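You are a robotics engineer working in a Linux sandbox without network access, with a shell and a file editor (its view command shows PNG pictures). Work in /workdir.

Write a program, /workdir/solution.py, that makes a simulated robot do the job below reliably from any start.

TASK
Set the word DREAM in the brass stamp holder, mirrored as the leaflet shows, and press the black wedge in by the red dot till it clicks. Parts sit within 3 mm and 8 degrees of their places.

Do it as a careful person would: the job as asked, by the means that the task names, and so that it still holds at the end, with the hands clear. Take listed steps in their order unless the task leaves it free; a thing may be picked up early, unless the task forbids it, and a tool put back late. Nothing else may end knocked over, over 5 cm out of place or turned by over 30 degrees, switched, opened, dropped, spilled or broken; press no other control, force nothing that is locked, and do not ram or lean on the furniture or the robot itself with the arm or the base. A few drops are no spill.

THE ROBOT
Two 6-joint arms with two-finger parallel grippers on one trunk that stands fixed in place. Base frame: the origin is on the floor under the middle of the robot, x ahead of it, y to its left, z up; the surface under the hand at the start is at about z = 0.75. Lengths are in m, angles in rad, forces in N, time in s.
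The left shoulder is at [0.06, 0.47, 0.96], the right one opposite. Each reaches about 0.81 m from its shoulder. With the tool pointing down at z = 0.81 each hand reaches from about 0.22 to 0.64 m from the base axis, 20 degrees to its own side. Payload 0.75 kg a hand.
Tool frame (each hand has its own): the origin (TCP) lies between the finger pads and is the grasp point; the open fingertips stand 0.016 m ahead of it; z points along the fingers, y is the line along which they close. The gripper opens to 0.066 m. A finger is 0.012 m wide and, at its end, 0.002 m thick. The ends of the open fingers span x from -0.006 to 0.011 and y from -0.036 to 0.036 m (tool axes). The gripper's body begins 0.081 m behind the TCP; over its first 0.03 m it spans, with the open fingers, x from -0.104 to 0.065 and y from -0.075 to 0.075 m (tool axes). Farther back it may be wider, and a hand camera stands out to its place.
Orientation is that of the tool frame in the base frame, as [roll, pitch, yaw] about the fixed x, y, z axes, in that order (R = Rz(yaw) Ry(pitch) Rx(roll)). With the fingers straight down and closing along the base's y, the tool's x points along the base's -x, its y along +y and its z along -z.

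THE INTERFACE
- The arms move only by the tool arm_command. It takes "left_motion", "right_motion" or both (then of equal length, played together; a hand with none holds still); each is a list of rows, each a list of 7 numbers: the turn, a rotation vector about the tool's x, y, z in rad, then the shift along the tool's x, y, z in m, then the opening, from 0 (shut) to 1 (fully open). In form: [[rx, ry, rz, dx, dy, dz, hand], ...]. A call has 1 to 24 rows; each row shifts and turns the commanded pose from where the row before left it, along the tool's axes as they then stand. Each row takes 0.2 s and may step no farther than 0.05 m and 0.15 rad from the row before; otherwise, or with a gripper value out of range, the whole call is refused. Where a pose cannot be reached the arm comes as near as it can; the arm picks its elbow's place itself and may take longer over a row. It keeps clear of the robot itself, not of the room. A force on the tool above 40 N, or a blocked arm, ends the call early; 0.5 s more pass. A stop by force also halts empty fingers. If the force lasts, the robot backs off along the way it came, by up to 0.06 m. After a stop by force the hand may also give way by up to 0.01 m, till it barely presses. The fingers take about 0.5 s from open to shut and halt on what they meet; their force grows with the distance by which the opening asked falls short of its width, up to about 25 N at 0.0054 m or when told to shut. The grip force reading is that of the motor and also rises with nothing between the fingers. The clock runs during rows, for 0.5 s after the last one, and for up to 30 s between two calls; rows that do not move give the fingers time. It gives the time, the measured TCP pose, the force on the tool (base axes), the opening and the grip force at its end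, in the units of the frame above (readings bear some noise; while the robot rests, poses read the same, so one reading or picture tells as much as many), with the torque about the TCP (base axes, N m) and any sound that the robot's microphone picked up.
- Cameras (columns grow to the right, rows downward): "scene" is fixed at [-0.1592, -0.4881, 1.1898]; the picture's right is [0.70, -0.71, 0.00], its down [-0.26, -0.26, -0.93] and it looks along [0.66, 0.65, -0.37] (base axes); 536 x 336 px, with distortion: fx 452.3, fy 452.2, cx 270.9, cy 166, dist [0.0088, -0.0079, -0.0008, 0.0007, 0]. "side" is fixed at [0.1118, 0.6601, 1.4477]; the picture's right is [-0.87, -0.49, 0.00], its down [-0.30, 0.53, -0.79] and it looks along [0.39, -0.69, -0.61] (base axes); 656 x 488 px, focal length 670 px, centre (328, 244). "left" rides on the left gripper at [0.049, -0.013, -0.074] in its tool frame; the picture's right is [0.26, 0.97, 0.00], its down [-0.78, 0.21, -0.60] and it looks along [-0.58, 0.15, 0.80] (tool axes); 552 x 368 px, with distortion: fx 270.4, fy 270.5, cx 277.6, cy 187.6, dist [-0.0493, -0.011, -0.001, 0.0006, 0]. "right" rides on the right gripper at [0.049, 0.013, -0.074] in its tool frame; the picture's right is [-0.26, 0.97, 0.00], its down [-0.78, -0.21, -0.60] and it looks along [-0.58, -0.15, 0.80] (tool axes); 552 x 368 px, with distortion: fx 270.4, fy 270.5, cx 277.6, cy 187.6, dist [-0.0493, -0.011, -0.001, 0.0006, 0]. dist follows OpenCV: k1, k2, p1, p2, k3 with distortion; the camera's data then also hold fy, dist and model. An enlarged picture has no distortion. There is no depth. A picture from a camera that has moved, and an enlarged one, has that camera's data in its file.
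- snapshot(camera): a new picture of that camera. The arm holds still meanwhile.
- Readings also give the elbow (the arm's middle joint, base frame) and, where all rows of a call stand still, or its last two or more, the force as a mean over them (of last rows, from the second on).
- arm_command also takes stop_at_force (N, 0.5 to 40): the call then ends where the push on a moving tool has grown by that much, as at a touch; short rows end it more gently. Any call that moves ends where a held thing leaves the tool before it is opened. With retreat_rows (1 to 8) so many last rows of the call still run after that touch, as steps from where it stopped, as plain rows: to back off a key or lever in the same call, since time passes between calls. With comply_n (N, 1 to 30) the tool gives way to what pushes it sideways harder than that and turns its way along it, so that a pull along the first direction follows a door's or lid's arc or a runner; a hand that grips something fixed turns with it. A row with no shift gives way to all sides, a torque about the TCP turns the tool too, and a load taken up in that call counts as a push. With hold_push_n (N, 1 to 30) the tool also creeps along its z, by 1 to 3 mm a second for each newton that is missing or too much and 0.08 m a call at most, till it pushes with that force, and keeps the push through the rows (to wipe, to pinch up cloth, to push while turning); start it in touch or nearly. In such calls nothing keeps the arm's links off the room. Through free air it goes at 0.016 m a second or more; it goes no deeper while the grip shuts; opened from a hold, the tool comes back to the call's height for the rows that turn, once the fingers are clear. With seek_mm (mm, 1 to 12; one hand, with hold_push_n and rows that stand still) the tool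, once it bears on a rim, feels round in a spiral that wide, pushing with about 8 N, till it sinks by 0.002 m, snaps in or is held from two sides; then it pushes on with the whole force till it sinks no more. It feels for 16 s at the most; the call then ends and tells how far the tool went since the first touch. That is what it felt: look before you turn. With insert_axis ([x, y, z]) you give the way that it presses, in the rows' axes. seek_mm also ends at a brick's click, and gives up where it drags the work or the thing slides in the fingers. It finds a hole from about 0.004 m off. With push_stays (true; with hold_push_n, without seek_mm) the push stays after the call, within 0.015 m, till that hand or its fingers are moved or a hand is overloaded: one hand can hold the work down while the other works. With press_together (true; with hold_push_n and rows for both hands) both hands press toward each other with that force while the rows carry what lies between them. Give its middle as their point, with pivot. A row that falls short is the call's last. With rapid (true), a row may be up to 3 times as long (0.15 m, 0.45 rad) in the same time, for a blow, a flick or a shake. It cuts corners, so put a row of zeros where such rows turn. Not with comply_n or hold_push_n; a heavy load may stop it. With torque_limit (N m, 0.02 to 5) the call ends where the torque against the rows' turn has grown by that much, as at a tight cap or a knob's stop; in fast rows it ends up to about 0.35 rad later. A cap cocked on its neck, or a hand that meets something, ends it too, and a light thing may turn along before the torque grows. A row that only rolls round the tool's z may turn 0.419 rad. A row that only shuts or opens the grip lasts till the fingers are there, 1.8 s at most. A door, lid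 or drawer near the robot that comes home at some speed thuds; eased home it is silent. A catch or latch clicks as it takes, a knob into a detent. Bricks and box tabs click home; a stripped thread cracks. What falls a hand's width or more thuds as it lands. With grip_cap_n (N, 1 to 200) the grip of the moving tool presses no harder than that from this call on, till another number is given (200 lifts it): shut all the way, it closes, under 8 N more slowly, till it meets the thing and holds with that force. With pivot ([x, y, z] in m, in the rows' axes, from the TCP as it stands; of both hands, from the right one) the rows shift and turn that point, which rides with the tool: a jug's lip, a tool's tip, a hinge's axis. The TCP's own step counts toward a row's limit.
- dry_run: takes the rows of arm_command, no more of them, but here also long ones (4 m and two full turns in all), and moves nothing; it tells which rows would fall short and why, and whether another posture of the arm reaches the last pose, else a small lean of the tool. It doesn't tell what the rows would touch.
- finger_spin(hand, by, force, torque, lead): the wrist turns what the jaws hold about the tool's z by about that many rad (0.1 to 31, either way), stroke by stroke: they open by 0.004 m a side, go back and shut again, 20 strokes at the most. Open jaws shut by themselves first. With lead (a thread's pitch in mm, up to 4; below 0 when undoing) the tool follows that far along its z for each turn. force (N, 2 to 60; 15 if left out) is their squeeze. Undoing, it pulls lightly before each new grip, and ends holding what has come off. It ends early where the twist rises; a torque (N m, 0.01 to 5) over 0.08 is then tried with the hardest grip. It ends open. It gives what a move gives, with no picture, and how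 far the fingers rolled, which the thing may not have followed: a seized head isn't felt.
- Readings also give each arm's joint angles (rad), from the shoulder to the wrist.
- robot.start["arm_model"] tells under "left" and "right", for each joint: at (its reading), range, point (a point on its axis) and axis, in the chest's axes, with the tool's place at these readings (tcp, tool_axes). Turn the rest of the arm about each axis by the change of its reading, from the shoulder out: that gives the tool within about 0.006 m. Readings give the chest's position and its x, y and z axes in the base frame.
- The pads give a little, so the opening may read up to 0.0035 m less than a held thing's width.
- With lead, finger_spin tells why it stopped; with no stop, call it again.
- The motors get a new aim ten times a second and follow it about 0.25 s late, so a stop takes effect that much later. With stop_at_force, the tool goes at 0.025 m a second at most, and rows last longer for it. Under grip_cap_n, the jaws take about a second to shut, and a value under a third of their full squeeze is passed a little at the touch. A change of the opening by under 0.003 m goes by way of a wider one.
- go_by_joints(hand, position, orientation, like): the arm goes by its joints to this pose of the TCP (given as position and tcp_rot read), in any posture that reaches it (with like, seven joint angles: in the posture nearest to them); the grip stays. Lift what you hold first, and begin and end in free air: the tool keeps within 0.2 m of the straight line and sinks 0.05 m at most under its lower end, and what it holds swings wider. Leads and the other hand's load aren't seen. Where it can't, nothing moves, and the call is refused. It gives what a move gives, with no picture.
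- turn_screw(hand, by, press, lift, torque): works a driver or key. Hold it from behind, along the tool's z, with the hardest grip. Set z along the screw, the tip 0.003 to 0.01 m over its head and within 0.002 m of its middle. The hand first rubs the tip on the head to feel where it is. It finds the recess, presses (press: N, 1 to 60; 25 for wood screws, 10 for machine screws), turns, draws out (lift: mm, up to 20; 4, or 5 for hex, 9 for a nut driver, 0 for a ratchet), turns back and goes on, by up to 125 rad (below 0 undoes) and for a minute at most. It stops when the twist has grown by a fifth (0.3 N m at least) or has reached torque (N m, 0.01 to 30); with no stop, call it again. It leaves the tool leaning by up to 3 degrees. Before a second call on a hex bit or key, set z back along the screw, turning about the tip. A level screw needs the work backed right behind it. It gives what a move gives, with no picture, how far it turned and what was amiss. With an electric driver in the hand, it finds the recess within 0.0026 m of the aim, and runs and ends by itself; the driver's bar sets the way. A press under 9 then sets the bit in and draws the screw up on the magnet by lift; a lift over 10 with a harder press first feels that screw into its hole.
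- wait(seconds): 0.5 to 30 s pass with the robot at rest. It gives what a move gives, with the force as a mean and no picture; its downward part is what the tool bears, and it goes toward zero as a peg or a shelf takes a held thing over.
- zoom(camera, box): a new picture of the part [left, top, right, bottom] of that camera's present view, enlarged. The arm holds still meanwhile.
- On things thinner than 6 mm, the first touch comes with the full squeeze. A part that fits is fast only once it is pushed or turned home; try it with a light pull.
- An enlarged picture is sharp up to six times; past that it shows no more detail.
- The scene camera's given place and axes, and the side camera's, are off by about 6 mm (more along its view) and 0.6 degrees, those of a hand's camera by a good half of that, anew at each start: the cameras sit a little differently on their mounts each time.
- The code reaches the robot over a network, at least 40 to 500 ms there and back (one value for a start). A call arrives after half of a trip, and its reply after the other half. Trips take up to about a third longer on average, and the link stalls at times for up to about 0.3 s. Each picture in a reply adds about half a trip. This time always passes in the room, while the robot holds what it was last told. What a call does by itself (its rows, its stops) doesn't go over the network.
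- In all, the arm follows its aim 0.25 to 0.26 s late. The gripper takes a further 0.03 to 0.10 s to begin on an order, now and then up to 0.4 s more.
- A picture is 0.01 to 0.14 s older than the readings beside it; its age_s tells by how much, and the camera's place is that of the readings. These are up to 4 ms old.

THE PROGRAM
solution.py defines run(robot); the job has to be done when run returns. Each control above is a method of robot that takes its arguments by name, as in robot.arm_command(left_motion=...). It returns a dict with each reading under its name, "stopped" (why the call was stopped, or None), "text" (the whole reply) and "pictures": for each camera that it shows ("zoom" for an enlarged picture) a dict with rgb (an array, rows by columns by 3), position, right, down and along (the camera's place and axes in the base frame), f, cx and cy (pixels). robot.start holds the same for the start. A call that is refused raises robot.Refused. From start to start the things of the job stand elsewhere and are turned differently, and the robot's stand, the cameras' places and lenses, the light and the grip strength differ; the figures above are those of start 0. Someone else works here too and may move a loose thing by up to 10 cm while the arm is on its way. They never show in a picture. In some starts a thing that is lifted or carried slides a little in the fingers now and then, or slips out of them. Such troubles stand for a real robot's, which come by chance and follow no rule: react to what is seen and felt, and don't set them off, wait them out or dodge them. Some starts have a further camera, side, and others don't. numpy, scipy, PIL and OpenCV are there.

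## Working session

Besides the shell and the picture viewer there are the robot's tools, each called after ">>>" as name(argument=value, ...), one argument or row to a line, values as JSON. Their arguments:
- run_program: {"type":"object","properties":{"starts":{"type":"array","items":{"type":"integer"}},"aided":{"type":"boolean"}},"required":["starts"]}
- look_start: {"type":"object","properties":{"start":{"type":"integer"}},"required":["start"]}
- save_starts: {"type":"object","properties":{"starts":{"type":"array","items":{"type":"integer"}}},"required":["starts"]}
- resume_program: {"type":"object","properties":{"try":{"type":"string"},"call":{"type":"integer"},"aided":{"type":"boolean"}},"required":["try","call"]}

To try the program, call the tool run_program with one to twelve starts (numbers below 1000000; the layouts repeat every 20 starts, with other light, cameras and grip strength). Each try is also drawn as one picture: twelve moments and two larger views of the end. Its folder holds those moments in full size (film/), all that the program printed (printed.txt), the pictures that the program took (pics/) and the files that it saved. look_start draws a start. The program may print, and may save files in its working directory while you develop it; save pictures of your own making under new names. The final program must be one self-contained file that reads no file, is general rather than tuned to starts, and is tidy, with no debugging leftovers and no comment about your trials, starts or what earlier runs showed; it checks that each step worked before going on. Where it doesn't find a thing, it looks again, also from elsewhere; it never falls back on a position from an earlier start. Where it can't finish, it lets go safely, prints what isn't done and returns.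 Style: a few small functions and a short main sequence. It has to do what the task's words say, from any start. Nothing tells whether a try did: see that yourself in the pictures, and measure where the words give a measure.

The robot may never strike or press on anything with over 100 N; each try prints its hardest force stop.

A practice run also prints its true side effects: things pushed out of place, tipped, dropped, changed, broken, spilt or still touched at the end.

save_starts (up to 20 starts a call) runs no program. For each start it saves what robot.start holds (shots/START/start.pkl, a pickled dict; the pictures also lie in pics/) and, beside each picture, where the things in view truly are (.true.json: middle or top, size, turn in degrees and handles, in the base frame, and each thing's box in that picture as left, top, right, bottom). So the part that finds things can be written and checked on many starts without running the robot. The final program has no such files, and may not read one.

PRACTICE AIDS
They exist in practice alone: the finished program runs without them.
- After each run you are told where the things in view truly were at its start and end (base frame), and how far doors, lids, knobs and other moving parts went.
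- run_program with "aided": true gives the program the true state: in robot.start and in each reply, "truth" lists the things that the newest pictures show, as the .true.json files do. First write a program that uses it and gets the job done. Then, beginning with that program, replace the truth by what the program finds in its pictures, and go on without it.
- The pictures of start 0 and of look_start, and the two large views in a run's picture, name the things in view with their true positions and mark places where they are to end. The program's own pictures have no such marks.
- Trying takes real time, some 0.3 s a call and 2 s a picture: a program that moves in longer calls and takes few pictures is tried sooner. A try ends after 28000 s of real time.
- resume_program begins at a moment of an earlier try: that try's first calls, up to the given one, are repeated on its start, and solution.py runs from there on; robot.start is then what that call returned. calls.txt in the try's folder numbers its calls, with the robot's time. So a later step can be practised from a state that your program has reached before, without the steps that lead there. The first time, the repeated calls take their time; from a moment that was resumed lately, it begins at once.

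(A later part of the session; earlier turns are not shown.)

View /workdir/view/a.png

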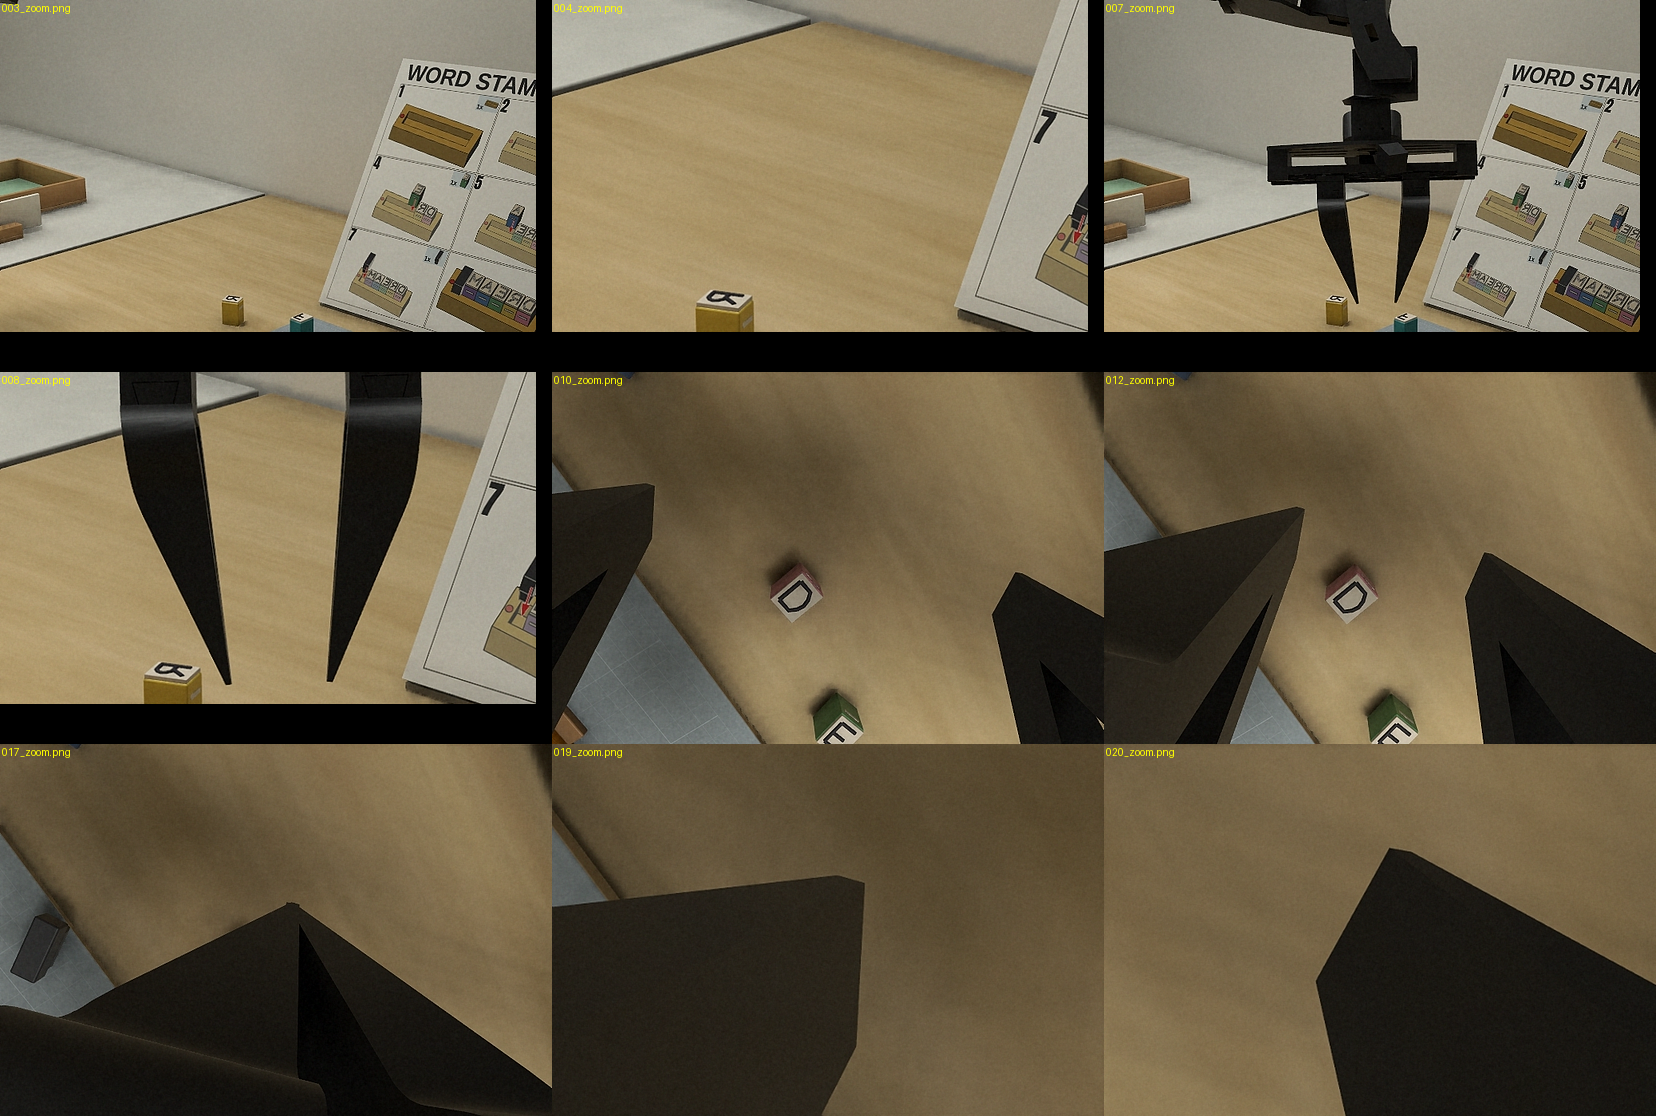

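View /workdir/view/b.png

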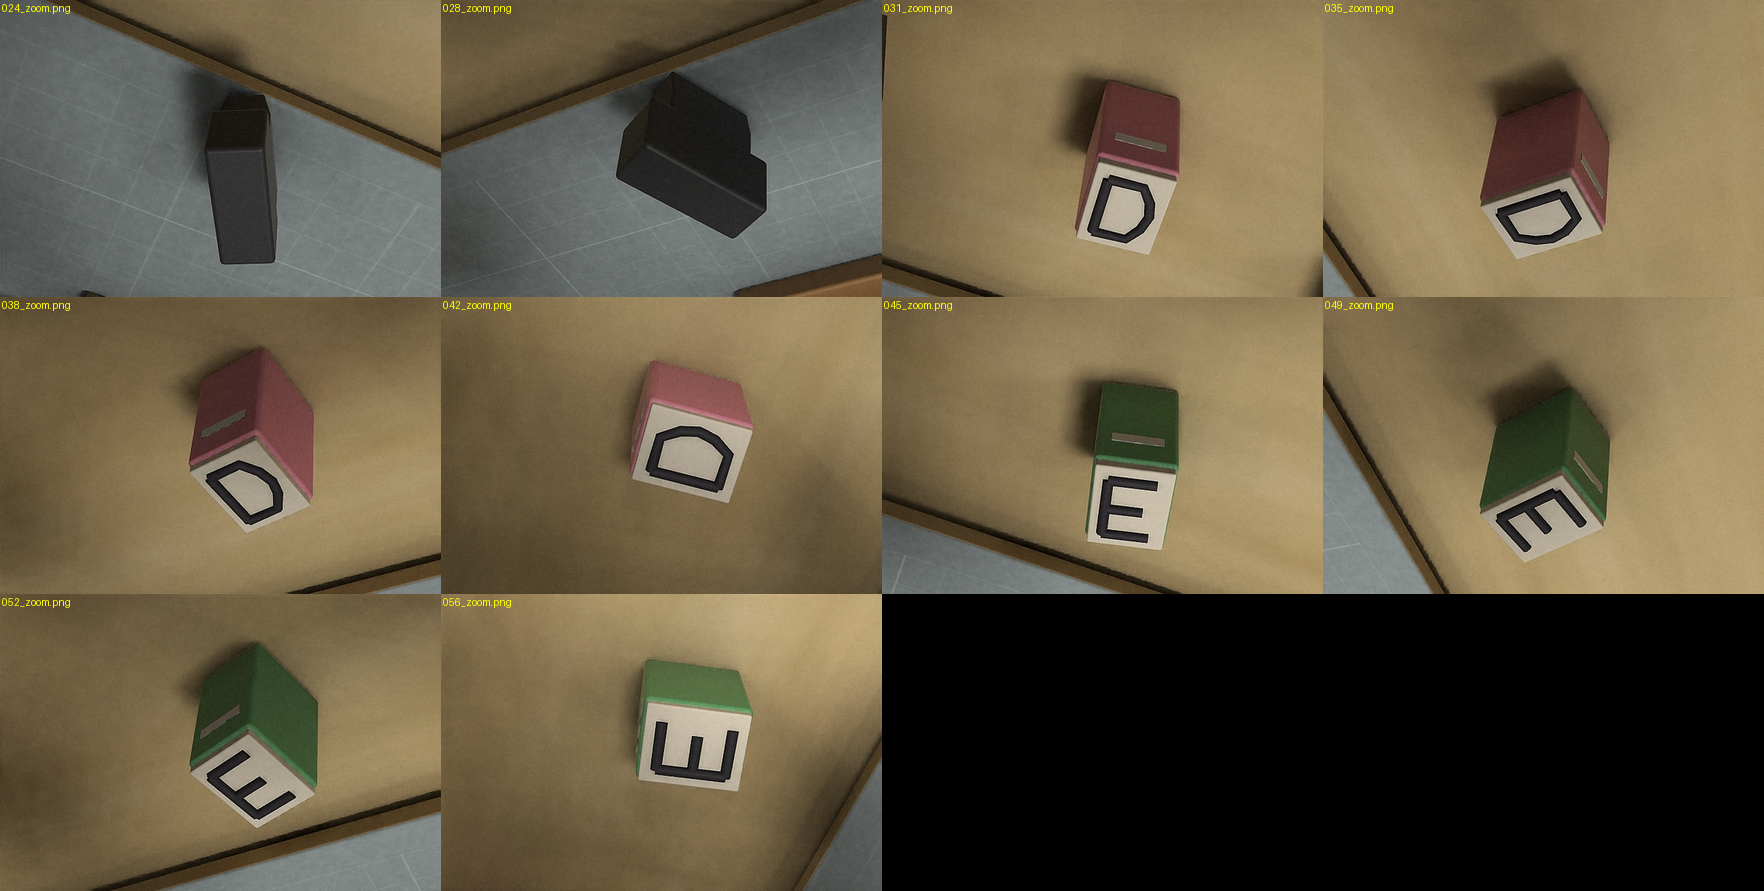

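```bash
cd /workdir; ls; ls dev runs view; cat dev/kin.py
```

```text
dev
pics
runs
shots
solution.py
start0
view
dev:
an1.py
exp2.py
exp3.py
exp4.py
items_h.pkl
kin.py
mont.py
t1.py
t2.py
t3.py
t4.py
t5.py
t6.py
truth.py
vis0.py

runs:
002_start0
003_start0
004_start0
004_start1
005_start0
005_start3
006_start0

view:
a.png
b.png
m_left.png
m_right.png
m_scene.png
m_side.png
import pickle
import numpy as np
from scipy.spatial.transform import Rotation as Rot
def rv(v): return Rot.from_rotvec(v).as_matrix()
def pose(R=np.eye(3),p=(0,0,0)):
    T=np.eye(4); T[:3,:3]=R; T[:3,3]=p; return T
def read_pose(r,h): return pose(Rot.from_euler('xyz',r[h+'_tcp_rot']).as_matrix(),r[h+'_position'])
def lean(az,t):
    """tool x toward azimuth az, wrist displaced away from az by t"""
    x=np.array([np.cos(az),np.sin(az),0]); z=np.array([0,0,-1.]); y=np.cross(z,x)
    return np.c_[x,y,z]@rv([0,t,0])
def fk(start,h,q):
    m=start['arm_model'][h]; T=np.eye(4)
    for a,p,q0,qq in zip(m['axis'],m['point'],m['at'],q):
        a=np.array(a); 
        if not a.any(): continue
        R=rv(a/np.linalg.norm(a)*(qq-q0)); T=T@pose(R,np.array(p)-R@p)
    return pose(p=start['chest position'])@T@pose(Rot.from_matrix(np.array(m['tool_axes']).T).as_matrix(),m['tcp'])
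class Log:
    def __init__(s,robot): s.r=robot; s.log=[]; s.start=robot.start; s.log.append(('start',{},robot.start))
    def __getattr__(s,n):
        def f(**k):
            r=getattr(s.r,n)(**k); s.log.append((n,k,r)); return r
        return f
    def save(s):
        pickle.dump([(n,k,{a:b for a,b in r.items()}) for n,k,r in s.log],open('log.pkl','wb'))
def go(R,h,T,**k):
    return R.go_by_joints(hand=h,position=[float(v) for v in T[:3,3]],orientation=[float(v) for v in Rot.from_matrix(T[:3,:3]).as_euler('xyz')],**k)
def ikn(start,h,T,q0):
    from scipy.optimize import least_squares
    idx=[0,1,3,4,5,6]
    def f(x):
        q=np.zeros(7); q[idx]=x; F=fk(start,h,q)
        return np.r_[F[:3,3]-T[:3,3],0.2*Rot.from_matrix(F[:3,:3].T@T[:3,:3]).as_rotvec()]
    s=least_squares(f,np.array(q0)[idx]); q=np.zeros(7); q[idx]=s.x; return q
L1,L2,L3=0.30594,0.3,0.19974
SH={'left':np.array([0.06,0.47,0.96]),'right':np.array([0.06,-0.47,0.96])}
C=np.array([[0,0,1.],[0,1,0],[-1,0,0]])
X,Y,Z=np.eye(3)
def afk(h,q):
    R=rv(Z*q[0])@rv(Y*(q[1]-np.arctan(5))); p=SH[h]+L1*R[:,0]
    R=R@rv(Y*(q[2]-np.arctan(.2))); p=p+L2*R[:,0]
    R=R@rv(X*q[3])@rv(Y*q[4])@rv(X*q[5])
    return pose(R@C,p+L3*R[:,0])
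def aik(h,T):
    d=T[:3,3]-L3*T[:3,2]-SH[h]; r=np.hypot(d[0],d[1]); az=np.arctan2(d[1],d[0])
    c=(d@d-L1**2-L2**2)/(2*L1*L2)
    if c>1: return None
    b=np.arccos(c); e1=np.arctan2(d[2],r)+np.arctan2(L2*np.sin(b),L1+L2*np.cos(b))
    M=(rv(Z*az)@rv(Y*(b-e1))).T@T[:3,:3]@C.T
    return np.array([az,np.arctan(5)-e1,b+np.arctan(.2),np.arctan2(M[1,0],-M[2,0]),np.arccos(M[0,0]),np.arctan2(M[0,1],M[0,2])])
def qread(r,h):
    q=np.array(r[h+'_joint angles'])[[0,1,3,4,5,6]]
    return q*([1]*6 if h=='right' else [-1,1,1,-1,1,-1])
class Arm:
    def __init__(s,R,h): s.R=R; s.h=h; s.u=None; s.g=1.0
    def jump(s,T):
        s.u=aik(s.h,T); q=s.u*([1]*6 if s.h=='right' else [-1,1,1,-1,1,-1])
        s.r=go(s.R,s.h,T,like=[float(v) for v in np.insert(q,2,0)]); return s.r
    def play(s,us,**k):
        rows=[];T=afk(s.h,s.u)
        for u in us:
            N=afk(s.h,u); D=np.linalg.inv(T)@N; T=N
            rows.append([float(v) for v in np.r_[Rot.from_matrix(D[:3,:3]).as_rotvec(),D[:3,3],s.g]])
        for i in range(0,len(rows),24):
            s.r=s.R.arm_command(**{s.h+'_motion':rows[i:i+24]},**k)
            if s.r['stopped']: print('STOP',s.r['stopped'])
        s.u=np.array(us[-1]); return s.r
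    def path(s,u):
        n=1
        while True:
            us=[s.u+(u-s.u)*(i/n) for i in range(n+1)]; Ts=[afk(s.h,v) for v in us]
            Ds=[np.linalg.inv(a)@b for a,b in zip(Ts,Ts[1:])]
            if all(np.linalg.norm(D[:3,3])<0.035 and Rot.from_matrix(D[:3,:3]).magnitude()<0.14 for D in Ds): return us[1:]
            n+=1
    def q(s): return aik(s.h,read_pose(s.r,s.h))
def project(p,P):
    d=np.array(P)-p['position']; z=d@p['along']
    return np.array([p['cx']+p['f']*(d@p['right'])/z,p['cy']+p['f']*(d@p['down'])/z])
```

```bash
cd /workdir; cat dev/vis0.py; cat dev/exp4.py
```

```text
import cv2, numpy as np
from kin import *
MM=1e-3
CUBE=np.array([[x,y,z] for x in (-1,1) for y in (-1,1) for z in (-1,1)],float)
EDGES=np.array([(a,b) for a in range(8) for b in range(a) if bin(a^b).count('1')==1])
FACES=np.array([(0,1,3,2),(4,6,7,5),(0,4,5,1),(2,3,7,6),(0,2,6,4),(1,5,7,3)])
def apply(T,P): return P@T[:3,:3].T+T[:3,3]
def box(c,s,yaw=0): return (CUBE*s/2@rv(Z*yaw).T+c)*MM
class View:
    def __init__(s,p):
        s.T=pose(Rot.from_matrix(np.c_[p['right'],p['down'],p['along']]).as_matrix(),p['position'])
        s.f=p['f']; s.c=np.array([p['cx'],p['cy']])-.5; s.rgb=p['rgb']
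        if 'dist' in p:
            s.rgb=cv2.undistort(s.rgb,np.array([[s.f,0,s.c[0]],[0,p['fy'],s.c[1]],[0,0,1]]),np.array(p['dist']))
        s.img=cv2.GaussianBlur(s.rgb.astype(np.float32),(0,0),0.8)
    def px(s,P):
        Q=apply(np.linalg.inv(s.T),P); return s.f*Q[...,:2]/Q[...,2:]+s.c
    def rays(s,uv): return np.concatenate([(uv-s.c)/s.f,np.ones_like(uv[...,:1])],-1)@s.T[:3,:3].T
    def inside(s,uv,m=3): return ((uv>m)&(uv<np.array(s.rgb.shape[1::-1])-1-m)).all(-1)
    def at(s,uv): 
        uv=uv.astype(np.float32); return cv2.remap(s.img,uv[...,0],uv[...,1],cv2.INTER_LINEAR,borderMode=cv2.BORDER_REPLICATE)
def cast(o,rays,solids):
    F=solids[:,FACES]; n=np.cross(F[:,:,2]-F[:,:,0],F[:,:,3]-F[:,:,1]); c=F.mean(2)
    n*=np.sign(np.sum(n*(c-solids.mean(1)[:,None]),-1))[...,None]
    den=n@rays.T; t=np.sum(n*(c-o),-1)[...,None]/np.where(den==0,1e-30,den)
    tin=np.where(den<0,t,-np.inf); near=tin.max(1); far=np.where(den>=0,t,np.inf).min(1)
    near=np.where((near<far)&(near>0),near,np.inf); k=near.argmin(0); i=np.arange(len(rays))
    hit=np.isfinite(near[k,i])
    return near[k,i],np.where(hit,k,-1),tin[k,:,i].argmax(1)
def samples(v,solids,tones,others=(),step=4):
    """edge id, fraction, polarity of the visible edges"""
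    A,B=solids[:,EDGES[:,0]].reshape(-1,3),solids[:,EDGES[:,1]].reshape(-1,3)
    a,b=v.px(A),v.px(B); L=np.linalg.norm(b-a,axis=1); cnt=np.minimum(L//step,60).astype(int)
    e=np.repeat(np.arange(len(L)),cnt); w=np.concatenate([(np.arange(c)+1)/(c+1) for c in cnt])
    P=A[e]+w[:,None]*(B-A)[e]; uv=v.px(P); t=((b-a)/L[:,None])[e]; n=t[:,::-1]*[-1,1]
    allS=np.concatenate([solids,np.reshape(others,(-1,8,3))]); o=v.T[:3,3]
    d,k,f=cast(o,v.rays(uv),allS); ok=(d>(P-o)@v.T[:3,2]-3e-4)&v.inside(uv)
    _,k1,f1=cast(o,v.rays(uv-n*.7),allS); _,k2,f2=cast(o,v.rays(uv+n*.7),allS)
    tn=np.r_[tones,np.full(len(allS)-len(solids)+1,np.nan)]; t1,t2=tn[k1],tn[k2]
    ok&=(t1!=t2)|((f1!=f2)&(t1>0))
    sign=np.where(t1==0,1,np.where(t2==0,-1,0))
    return e[ok],w[ok],sign[ok]
def points(solids,e,w):
    A,B=solids[:,EDGES[:,0]].reshape(-1,3)[e],solids[:,EDGES[:,1]].reshape(-1,3)[e]
    return A+w[:,None]*(B-A),(B-A)/np.linalg.norm(B-A,axis=1)[:,None]
def normals(v,P,D):
    uv=v.px(P); t=v.px(P+1e-4*D)-uv; t/=np.linalg.norm(t,axis=1)[:,None]; return uv,t,t[:,::-1]*[-1,1]
def strength(v,uv,t,n,sign,rad):
    s=np.arange(-rad-1,rad+1.01,.5)
    pr=sum(v.at((uv+k*t)[:,None]+s[:,None]*n[:,None]) for k in (-1.5,0,1.5))/3
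    g=(pr[:,4:]-pr[:,:-4])/np.sqrt(pr[:,2:-2].mean(-1,keepdims=True)+10)
    m=np.linalg.norm(g,axis=-1); m=np.where(sign[:,None]*g.sum(-1)<0,0,m)
    return s[2:-2],m
def match(v,uv,t,n,sign,rad):
    s,m=strength(v,uv,t,n,sign,rad)
    pk=(m[:,1:-1]>=m[:,:-2])&(m[:,1:-1]>m[:,2:])
    j=np.argmax(np.where(pk,np.sqrt(m[:,1:-1])*np.exp(-.7*(s[1:-1]/rad)**2),0),1)+1; i=np.arange(len(j))
    a,b,c=m[i,j-1],m[i,j],m[i,j+1]
    off=s[j]+.25*np.clip((a-c)/np.minimum(a-2*b+c,-1e-6),-1,1)
    return off,np.where(pk[i,j-1],b*b/(b*b+1.0),0)
def moved(T,x): return T@pose(rv(x[3:6]),x[:3])
def shift(v,solids,tones,T,others,R):
    S=apply(T,solids); e,w,sg=samples(v,S,tones,others,6); uv,t,n=normals(v,*points(S,e,w))
    g=[cv2.Sobel(cv2.GaussianBlur(np.sqrt(v.img+10),(0,0),1),-1,*d)/4 for d in((1,0),(0,1))]
    g=[np.pad(a,((R,R),(R,R),(0,0))) for a in g]; sc=np.zeros((2*R+1,2*R+1),np.float32)
    for (x,y),nn,s in zip(np.round(uv).astype(int),n.astype(np.float32),sg):
        sl=np.s_[y:y+2*R+1,x:x+2*R+1]; d=g[0][sl]*nn[0]+g[1][sl]*nn[1]; c=g[0][sl]*nn[1]-g[1][sl]*nn[0]
        m=np.maximum((d*d-c*c).sum(-1),0)*(s*d.sum(-1)>=0); sc+=m/(m+.25)
    sc=cv2.GaussianBlur(sc,(0,0),1.5); y,x=np.unravel_index(sc.argmax(),sc.shape)
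    z=(T[:3,3]-v.T[:3,3])@v.T[:3,2]
    return pose(p=v.T[:3,:3]@[x-R,y-R,0]*z/v.f)@T,sc.max()/len(e)
def fit(v,solids,tones,T,others=(),sig=(.01,)*3+(.1,)*3,rads=(10,7,5,4,3,2,2)):
    T0=T; W=1/np.array(sig)
    for rad in rads:
        e,w,sg=samples(v,apply(T,solids),tones,others); P,D=points(solids,e,w)
        uv,t,n=normals(v,apply(T,P),D@T[:3,:3].T); off,wt=match(v,uv,t,n,sg,rad)
        J=np.stack([np.sum((v.px(apply(moved(T,x*1e-6),P))-uv)*n,1)/1e-6 for x in np.eye(6)],1)
        E=np.linalg.inv(T0)@T; x0=np.r_[E[:3,3],Rot.from_matrix(E[:3,:3]).as_rotvec()]; x=np.zeros(6)
        for _ in range(5):
            r=off-J@x; k=wt/(1+(r/(.3*rad))**2)**2/4
            H=J.T@(J*k[:,None])+np.diag(W*W); x=np.linalg.solve(H,J.T@(k*off)-W*W*x0)
        T=moved(T,x)
    return T,np.mean(wt*(abs(r)<1.5)),np.sqrt(np.diag(np.linalg.inv(H)))
def draw(v,solids,tones,T,others=(),k=2):
    im=cv2.resize(v.rgb,None,fx=k,fy=k,interpolation=cv2.INTER_CUBIC); S=apply(T,solids)
    e,w,sg=samples(v,S,tones,others)
    for p,s in zip(v.px(points(S,e,w)[0]),sg): cv2.circle(im,tuple(np.round(((p+.5)*k-.5)*16).astype(int)),14,(0,255,0) if s else (0,80,255),-1,cv2.LINE_AA,4)
    return im
def sheet(ims,name,cols=3):
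    h,w=max(i.shape[0] for i in ims),max(i.shape[1] for i in ims); M=np.zeros((h*((len(ims)+cols-1)//cols),w*cols,3),np.uint8)
    for k,i in enumerate(ims): M[k//cols*h:k//cols*h+i.shape[0],k%cols*w:k%cols*w+i.shape[1]]=i
    cv2.imwrite('/workdir/view/'+name,M[...,::-1])
def holder(L=112,W=39,wl=9,we=9,we2=9,H=24,dep=16,sl=72,sw=8,se=20,sh=7,gap=.5):
    S=[box((0,s*(W-wl)/2,-dep/2),(L,wl,dep)) for s in(-1,1)]+[box((s*(L-e)/2,0,-dep/2),(e,W-2*wl,dep)) for s,e in((-1,we),(1,we2))]
    S+=[box((0,0,-(H+dep)/2),(L,W,H-dep))]
    S+=[box((0,s*((W+sw)/2+gap),sh/2-H),(sl,sw,sh)) for s in(-1,1)]+[box((s*((L+sw)/2+gap),0,sh/2-H),(sw,se,sh)) for s in(-1,1)]
    return np.array(S),np.array([1,2,3,4,5,6,6,6,6.])
def finger(s,gap):
    return np.array([[x*(.008 if z>0 else .03)+.002,s*(gap/2-.001+(y>0)*(.005 if z>0 else .035)),.018 if z>0 else -.05] for x,y,z in CUBE])
def fingers(r,h): return apply(read_pose(r,h),np.array([finger(s,r[h+'_finger_gap']) for s in(-1,1)]))
def load(run):
    L=pickle.load(open(f'/workdir/runs/{run}/log.pkl','rb')); out=[]; last=None
    for n,k,r in L:
        if 'right_position' in r: last=r
        if n=='zoom': out.append((k['camera'],View(r['pictures']['zoom']),last))
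    return L,out
def shapefit(model,p0,items,rads=(4,3,3,2,2,2),psig=3.):
    """items: [view,T,others]; model(**p)->solids,tones"""
    names=list(p0); p=np.array([p0[n] for n in names],float); pi=p.copy()
    mk=lambda p: model(**dict(zip(names,p)))
    for rad in rads:
        S,tn=mk(p); dS=[mk(p+d*1e-3)[0] for d in np.eye(len(p))]; H=np.eye(len(p))/psig**2; g=(pi-p)/psig**2
        for it in items:
            v,T,F=it; T,q,sd=fit(v,S,tn,T,F,rads=(rad,rad)); it[1]=T
            e,w,sg=samples(v,apply(T,S),tn,F); P,D=points(S,e,w)
            uv,t,n=normals(v,apply(T,P),D@T[:3,:3].T); off,wt=match(v,uv,t,n,sg,rad)
            J=np.stack([np.sum((v.px(apply(moved(T,x*1e-6),P))-uv)*n,1)/1e-6 for x in np.eye(6)],1)
            K=np.stack([np.sum((v.px(apply(T,points(s,e,w)[0]))-uv)*n,1)/1e-3 for s in dS],1)
            k=wt/(1+(off/(.5*rad))**2)**2; A=np.linalg.inv(J.T@(J*k[:,None])+np.eye(6))
            K2=K-J@(A@(J.T@(K*k[:,None]))); H+=K2.T@(K2*k[:,None]); g+=K2.T@(k*off)
        p=p+np.linalg.solve(H,g)
    return dict(zip(names,[float(a) for a in np.round(p,2)]))
def robust(v,S,tn,T0,F,R=50,scales=(.92,.96,1,1.04,1.08)):
    best=None
    for k in scales:
        T=T0.copy(); T[:3,3]=v.T[:3,3]+k*(T0[:3,3]-v.T[:3,3])
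        T,sc=shift(v,S,tn,T,F,R); T,q,sd=fit(v,S,tn,T,F)
        if best is None or q>best[1]: best=(T,q,sd)
    return best
def peaks(v,uv,t,n,sign,rad,top=5):
    s,m=strength(v,uv,t,n,sign,rad)
    a,b,c=m[:,:-2],m[:,1:-1],m[:,2:]; h=np.where((b>=a)&(b>c),b,0)
    at=s[1:-1]+.25*np.clip((a-c)/np.minimum(a-2*b+c,-1e-6),-1,1)
    j=np.argsort(-h,1)[:,:top]; h=np.take_along_axis(h,j,1)
    return np.take_along_axis(at,j,1),h*h/(h*h+1.5)*np.sqrt(h/(h[:,:1]+1e-9))
RNG=np.random.default_rng(0)
def soft(at,w,s,sig):
    d=at-s[...,None]; k=w*np.exp(-.5*(d/sig)**2); tot=k.sum(-1)
    return (k*d).sum(-1)/(tot+1e-9),tot/(tot+.3),k.max(-1)
def fit2(v,solids,tones,T,others=(),sig=(.008,)*3+(.06,)*3,T0=None,stages=((22,150),(10,40),(4,1),(3,1))):
    T0=T if T0 is None else T0; W=1/np.array(sig)
    for rad,K in stages:
        e,w,sg=samples(v,apply(T,solids),tones,others,step=4 if K==1 else 7); P,D=points(solids,e,w)
        if len(e)<12: return T,0,np.array(sig)
        uv,t,n=normals(v,apply(T,P),D@T[:3,:3].T); at,wt=peaks(v,uv,t,n,sg,rad)
        J=np.stack([np.sum((v.px(apply(moved(T,x*1e-6),P))-uv)*n,1)/1e-6 for x in np.eye(6)],1)
        E=np.linalg.inv(T0)@T; x0=np.r_[E[:3,3],Rot.from_matrix(E[:3,:3]).as_rotvec()]
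        Cv=np.linalg.inv(J.T@J/len(J)/(rad/6)**2+np.diag(W*W))
        x=RNG.multivariate_normal(np.zeros(6),Cv,K); x[0]=0; JJ=(J[:,:,None]*J[:,None]).reshape(-1,36)
        for s in np.geomspace(max(rad/7,1.2),1,8):
            r,k,best=soft(at,wt,x@J.T,s); k=k*.2/s**2
            H=(k@JJ).reshape(-1,6,6)+np.diag(W*W); x=x+1.3*np.linalg.solve(H,((k*r)@J-W*W*(x+x0))[...,None])[...,0]
        i=np.argmax(best.sum(1)*.5-.5*(((x+x0)*W)**2).sum(1)); T=moved(T,x[i])
    return T,best[i].mean(),np.sqrt(np.diag(np.linalg.inv(H[i])))
def robust(v,S,tn,T0,F,R=50,scales=(.95,1,1.05),**kw):
    c=[]
    for k in scales:
        T=T0.copy(); T[:3,3]=v.T[:3,3]+k*(T0[:3,3]-v.T[:3,3]); c.append(shift(v,S,tn,T,F,R))
    return fit2(v,S,tn,max(c,key=lambda a:a[1])[0],F,T0=T0,**kw)
def err(T,T0): return np.round(np.r_[(T[:3,3]-T0[:3,3])*1e3,np.degrees(Rot.from_matrix(T[:3,:3]@T0[:3,:3].T).as_rotvec())],1)
np.set_printoptions(suppress=True,linewidth=200)
def goto(A,T,n=1):
    q=aik(A.h,T)
    if q is None or np.abs(q[3:]).max()>3.0: print('skip'); return False
    A.play(A.path(q-np.array([0,.015,.008,0,0,0]))+[q-np.array([0,.015,.008,0,0,0])])
    return True
def zoomat(R,h,p,P,half):
    c=project(p,P); w=half*p['f']/((np.array(P)-p['position'])@p['along'])
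    return R.zoom(camera=h,box=[float(max(0,c[0]-1.5*w)),float(max(0,c[1]-w)),float(min(552,c[0]+1.5*w)),float(min(368,c[1]+w))])
def run(robot):
    R=Log(robot)
    tr={t['name']:t for t in robot.start['truth']}
    try:
        arms={h:Arm(R,h) for h in SH}
        park=lambda h: pose(lean(np.pi,0),[0.3,0.45 if h=='left' else -0.45,1.0])
        for h in arms: arms[h].jump(park(h))
        A=arms['left']; sc=robot.start['pictures']['scene']; P=np.array([0.33,0.0,0.93])
        y=P-sc['position']; y/=np.linalg.norm(y); z=-Z+y*y[2]; z/=np.linalg.norm(z)
        for Rm in (np.c_[np.cross(-y,z),-y,z],np.c_[-y,np.cross(z,-y),z]):
            A.g=0.0 if abs(Rm[:,1]@y)>.9 else 0.4
            goto(A,pose(Rm,P)); zoomat(R,'scene',sc,P-.08*z,0.12); zoomat(R,'scene',sc,P-.02*z,0.045)
        for g in (1.,.5,.3,0.):
            A.g=g; A.play([A.u]*3); R.zoom(camera='left',box=[140,60,420,240])
        A.g=1.;A.play([A.u]*3); R.zoom(camera='left',box=[140,90,230,150]); R.zoom(camera='left',box=[330,140,420,200])
        for n in ('locking wedge','pink letter block','green letter block'):
            c=np.array(tr[n]['centre'])
            for az,t in ((190,-5),(240,-10),(140,-10),(100,10)):
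                Rm=lean(np.radians(az),np.radians(t))
                if not goto(A,pose(Rm,c-Rm@[-.035,0,.085])): continue
                p=R.snapshot(camera='left')['pictures']['left']; zoomat(R,'left',p,c,0.03)
    finally:
        R.save()
```

```bash
cd /workdir; ls runs/006_start0 runs/006_start0/pics | head -60; cat dev/t5.py dev/t6.py dev/t3.py dev/t4.py dev/mont.py dev/truth.py
```

```text
runs/006_start0:
calls.txt
film
film.png
log.pkl
pics
printed.txt
solution.py

runs/006_start0/pics:
000_left.json
000_left.png
000_right.json
000_right.png
000_scene.json
000_scene.png
000_side.json
000_side.png
003_zoom.json
003_zoom.png
004_zoom.json
004_zoom.png
007_zoom.json
007_zoom.png
008_zoom.json
008_zoom.png
010_zoom.json
010_zoom.png
012_zoom.json
012_zoom.png
015_zoom.json
015_zoom.png
017_zoom.json
017_zoom.png
019_zoom.json
019_zoom.png
020_zoom.json
020_zoom.png
023_left.json
023_left.png
024_zoom.json
024_zoom.png
027_left.json
027_left.png
028_zoom.json
028_zoom.png
030_left.json
030_left.png
031_zoom.json
031_zoom.png
034_left.json
034_left.png
035_zoom.json
035_zoom.png
037_left.json
037_left.png
038_zoom.json
038_zoom.png
041_left.json
041_left.png
from vis0 import *
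from truth import truth
ims=[]
for run,s in (('005_start0',0),('005_start3',3)):
    L,Zs=load(run); tr=truth(s)
    for i,(h,v,r) in enumerate(Zs):
        for n,t in tr.items():
            if ('block' in n or 'wedge' in n) and np.linalg.norm(v.px(np.array(t['centre']))-[276,186])<12:
                im=cv2.resize(v.rgb[66:306,156:396],None,fx=1.5,fy=1.5,interpolation=cv2.INTER_CUBIC); cv2.putText(im,f'{s} {i} {h} {n[:6]} {t["yaw"]}',(3,15),0,.5,(255,0,0)); ims.append(im)
sheet(ims,'a.png',5)
from vis0 import *
M=cv2.imread('/workdir/view/a.png')[...,::-1]
c={'D':[(1530,602),(1506,487),(1650,457),(1676,570)],'R':[(172,460),(286,485),(256,627),(145,602)],'E':[(481,609),(503,497),(643,530),(619,640)],'A':[(941,1234),(916,1333),(790,1296),(815,1197)],'M':[(433,950),(408,835),(555,804),(578,921)],'P':[(853,606),(876,495),(1014,528),(990,637)],'F':[(1376,522),(1352,631),(1213,601),(1235,490)],'K':[(83,1162),(200,1138),(229,1287),(113,1312)]}
ims=[];k=20
for n,p in c.items():
    H=cv2.getPerspectiveTransform(np.float32(p),np.float32([(-7.5,-9.5),(7.5,-9.5),(7.5,9.5),(-7.5,9.5)])*k+np.float32([180,220]))
    im=cv2.warpPerspective(np.ascontiguousarray(M),H,(360,440),flags=cv2.INTER_CUBIC); im=np.clip(im*(200/np.percentile(im,90)),0,255).astype(np.uint8)
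    for x in range(-8,9): 
        for y in range(-10,11): cv2.circle(im,(180+x*k,220+y*k),2 if x%5==0 or y%5==0 else 1,(255,0,0) if x and y else (0,255,0),-1)
    ims.append(im)
sheet(ims,'b.png',4)
from vis0 import *
P0=dict(W=37.9,wl=8.1,we=7.7,we2=7.7,dep=14,sl=80,sw=10,sw2=10,se=23.7,sh=6,H=24,gap=1.)
def hm(W,wl,we,we2,dep,sl,sw,sw2,se,sh,H,gap,L=111.3):
    S,t=holder(L=L,W=W,wl=wl,we=we,we2=we2,dep=dep,sl=sl,sw=sw,se=se,sh=sh,H=H,gap=gap); S[7:]=holder(L=L,W=W,sw=sw2,se=se,sh=sh,H=H,gap=gap)[0][7:]; return S,t
if __name__=='__main__':
  S,tn=hm(**P0); T0=pose(rv(-Z*np.pi/2),[.505,-.01,.782]); items=[]
  for run in ('005_start3','005_start0'):
    L,Zs=load(run); last=None
    for i,(h,v,r) in enumerate(Zs):
        if np.linalg.norm(v.px(T0[:3,3])-[276,186])>60: continue
        if last is not None and np.linalg.norm(last-v.T[:3,3])<.002: continue
        last=v.T[:3,3]
        F=fingers(r,h); T,q,sd=robust(v,S,tn,T0,F)
        print(run,i,h,round(q,2),err(T,T0))
        items.append([v,T,F])
  p=shapefit(hm,P0,items,rads=(4,3,3,2,2,2,2)); print(p)
  S,tn=hm(**p); pickle.dump(items,open('items_h.pkl','wb'))
  sheet([draw(v,S,tn,T,F,1) for v,T,F in items[::3]],'a.png',3)
from vis0 import *
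from scipy.optimize import least_squares
items=pickle.load(open('items_h.pkl','rb')); T0=pose(rv(-Z*np.pi/2),[.505,-.01,.782])
def mount(h):
    s=1 if h=='right' else -1
    return None
for g,h in zip(range(4),('right','left')*2):
    run='005_start3' if g<2 else '005_start0'; L,Zs=load(run); obs=[]
    for v,T,F in items[9*g:9*g+9]:
        r=[z[2] for z in Zs if np.allclose(z[1].T,v.T)][0]; Tr=read_pose(r,h)
        obs.append((aik(h,Tr),np.linalg.inv(Tr)@v.T,np.linalg.inv(v.T)@T))
    if g<2: print(np.round(np.mean([o[1] for o in obs],0),4), np.std([o[1] for o in obs],0).max())
    def res(x):
        return np.r_[np.ravel([ (lambda T:np.r_[(T[:3,3]-T0[:3,3])*1e3,np.degrees(Rot.from_matrix(T[:3,:3]@T0[:3,:3].T).as_rotvec())*2])(afk(h,q+x[:6])@pose(p=x[6:9])@M@pose(rv(x[9:12]))@O) for q,M,O in obs]),x[:6]/.05,x[6:9]/.003,x[9:12]/.005]
    s=least_squares(res,np.zeros(12)); print(run,h,np.round(np.degrees(s.x[:6]),1),np.round(s.x[6:9]*1e3,1),np.round(np.degrees(s.x[9:]),2))
    r=s.fun[:54].reshape(9,6)/[1,1,1,2,2,2]; print('  rms',np.round(np.sqrt((r**2).mean(0)),2),'max',np.round(abs(r).max(0),1))
import sys
from PIL import Image, ImageDraw
def mont(files,out,cols=3,scale=1.0,label=True):
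    ims=[Image.open(f).convert('RGB') for f in files]
    ims=[i.resize((int(i.size[0]*scale),int(i.size[1]*scale)),Image.LANCZOS) for i in ims]
    w,h=max(i.size[0] for i in ims),max(i.size[1] for i in ims)
    rows=(len(ims)+cols-1)//cols
    M=Image.new('RGB',(w*cols,h*rows))
    d=ImageDraw.Draw(M)
    for k,i in enumerate(ims):
        M.paste(i,(k%cols*w,k//cols*h))
        if label: d.text((k%cols*w+2,k//cols*h+2),files[k].split('/')[-1],fill=(255,255,0))
    M.save(out)
if __name__=='__main__':
    mont(sys.argv[4:],'/workdir/view/'+sys.argv[1],int(sys.argv[2]),float(sys.argv[3]))
import json,glob,pickle
def truth(s):
    d={}
    for f in glob.glob(f'/workdir/shots/{s}/pics/*.true.json'):
        for t in json.load(open(f))['things']:
            d.setdefault(t['name'],t)
    return d
if __name__=='__main__':
    for s in range(20):
        st=pickle.load(open(f'/workdir/shots/{s}/start.pkl','rb'))
        print('--',s,list(st['pictures']), st['left_position'],st['right_position'], st['chest position'])
        for n,t in sorted(truth(s).items()):
            print('  %-22s'%n,t['centre'],t['size'],t['yaw'],t['tilt'],t['foot_top_z'],{k:v for k,v in t.items() if k not in('name','centre','size','yaw','tilt','foot_top_z','box')} or '')
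```

```bash
cd /workdir; P=runs/006_start0/pics; python3 dev/mont.py a.png 3 1 $P/003_zoom.png $P/004_zoom.png $P/007_zoom.png $P/008_zoom.png $P/010_zoom.png $P/012_zoom.png $P/015_zoom.png $P/017_zoom.png $P/019_zoom.png; ls $P/*zoom.png | wc -l; python3 dev/mont.py b.png 3 1 $(ls $P/*zoom.png | tail -12)
```

```text
20
```

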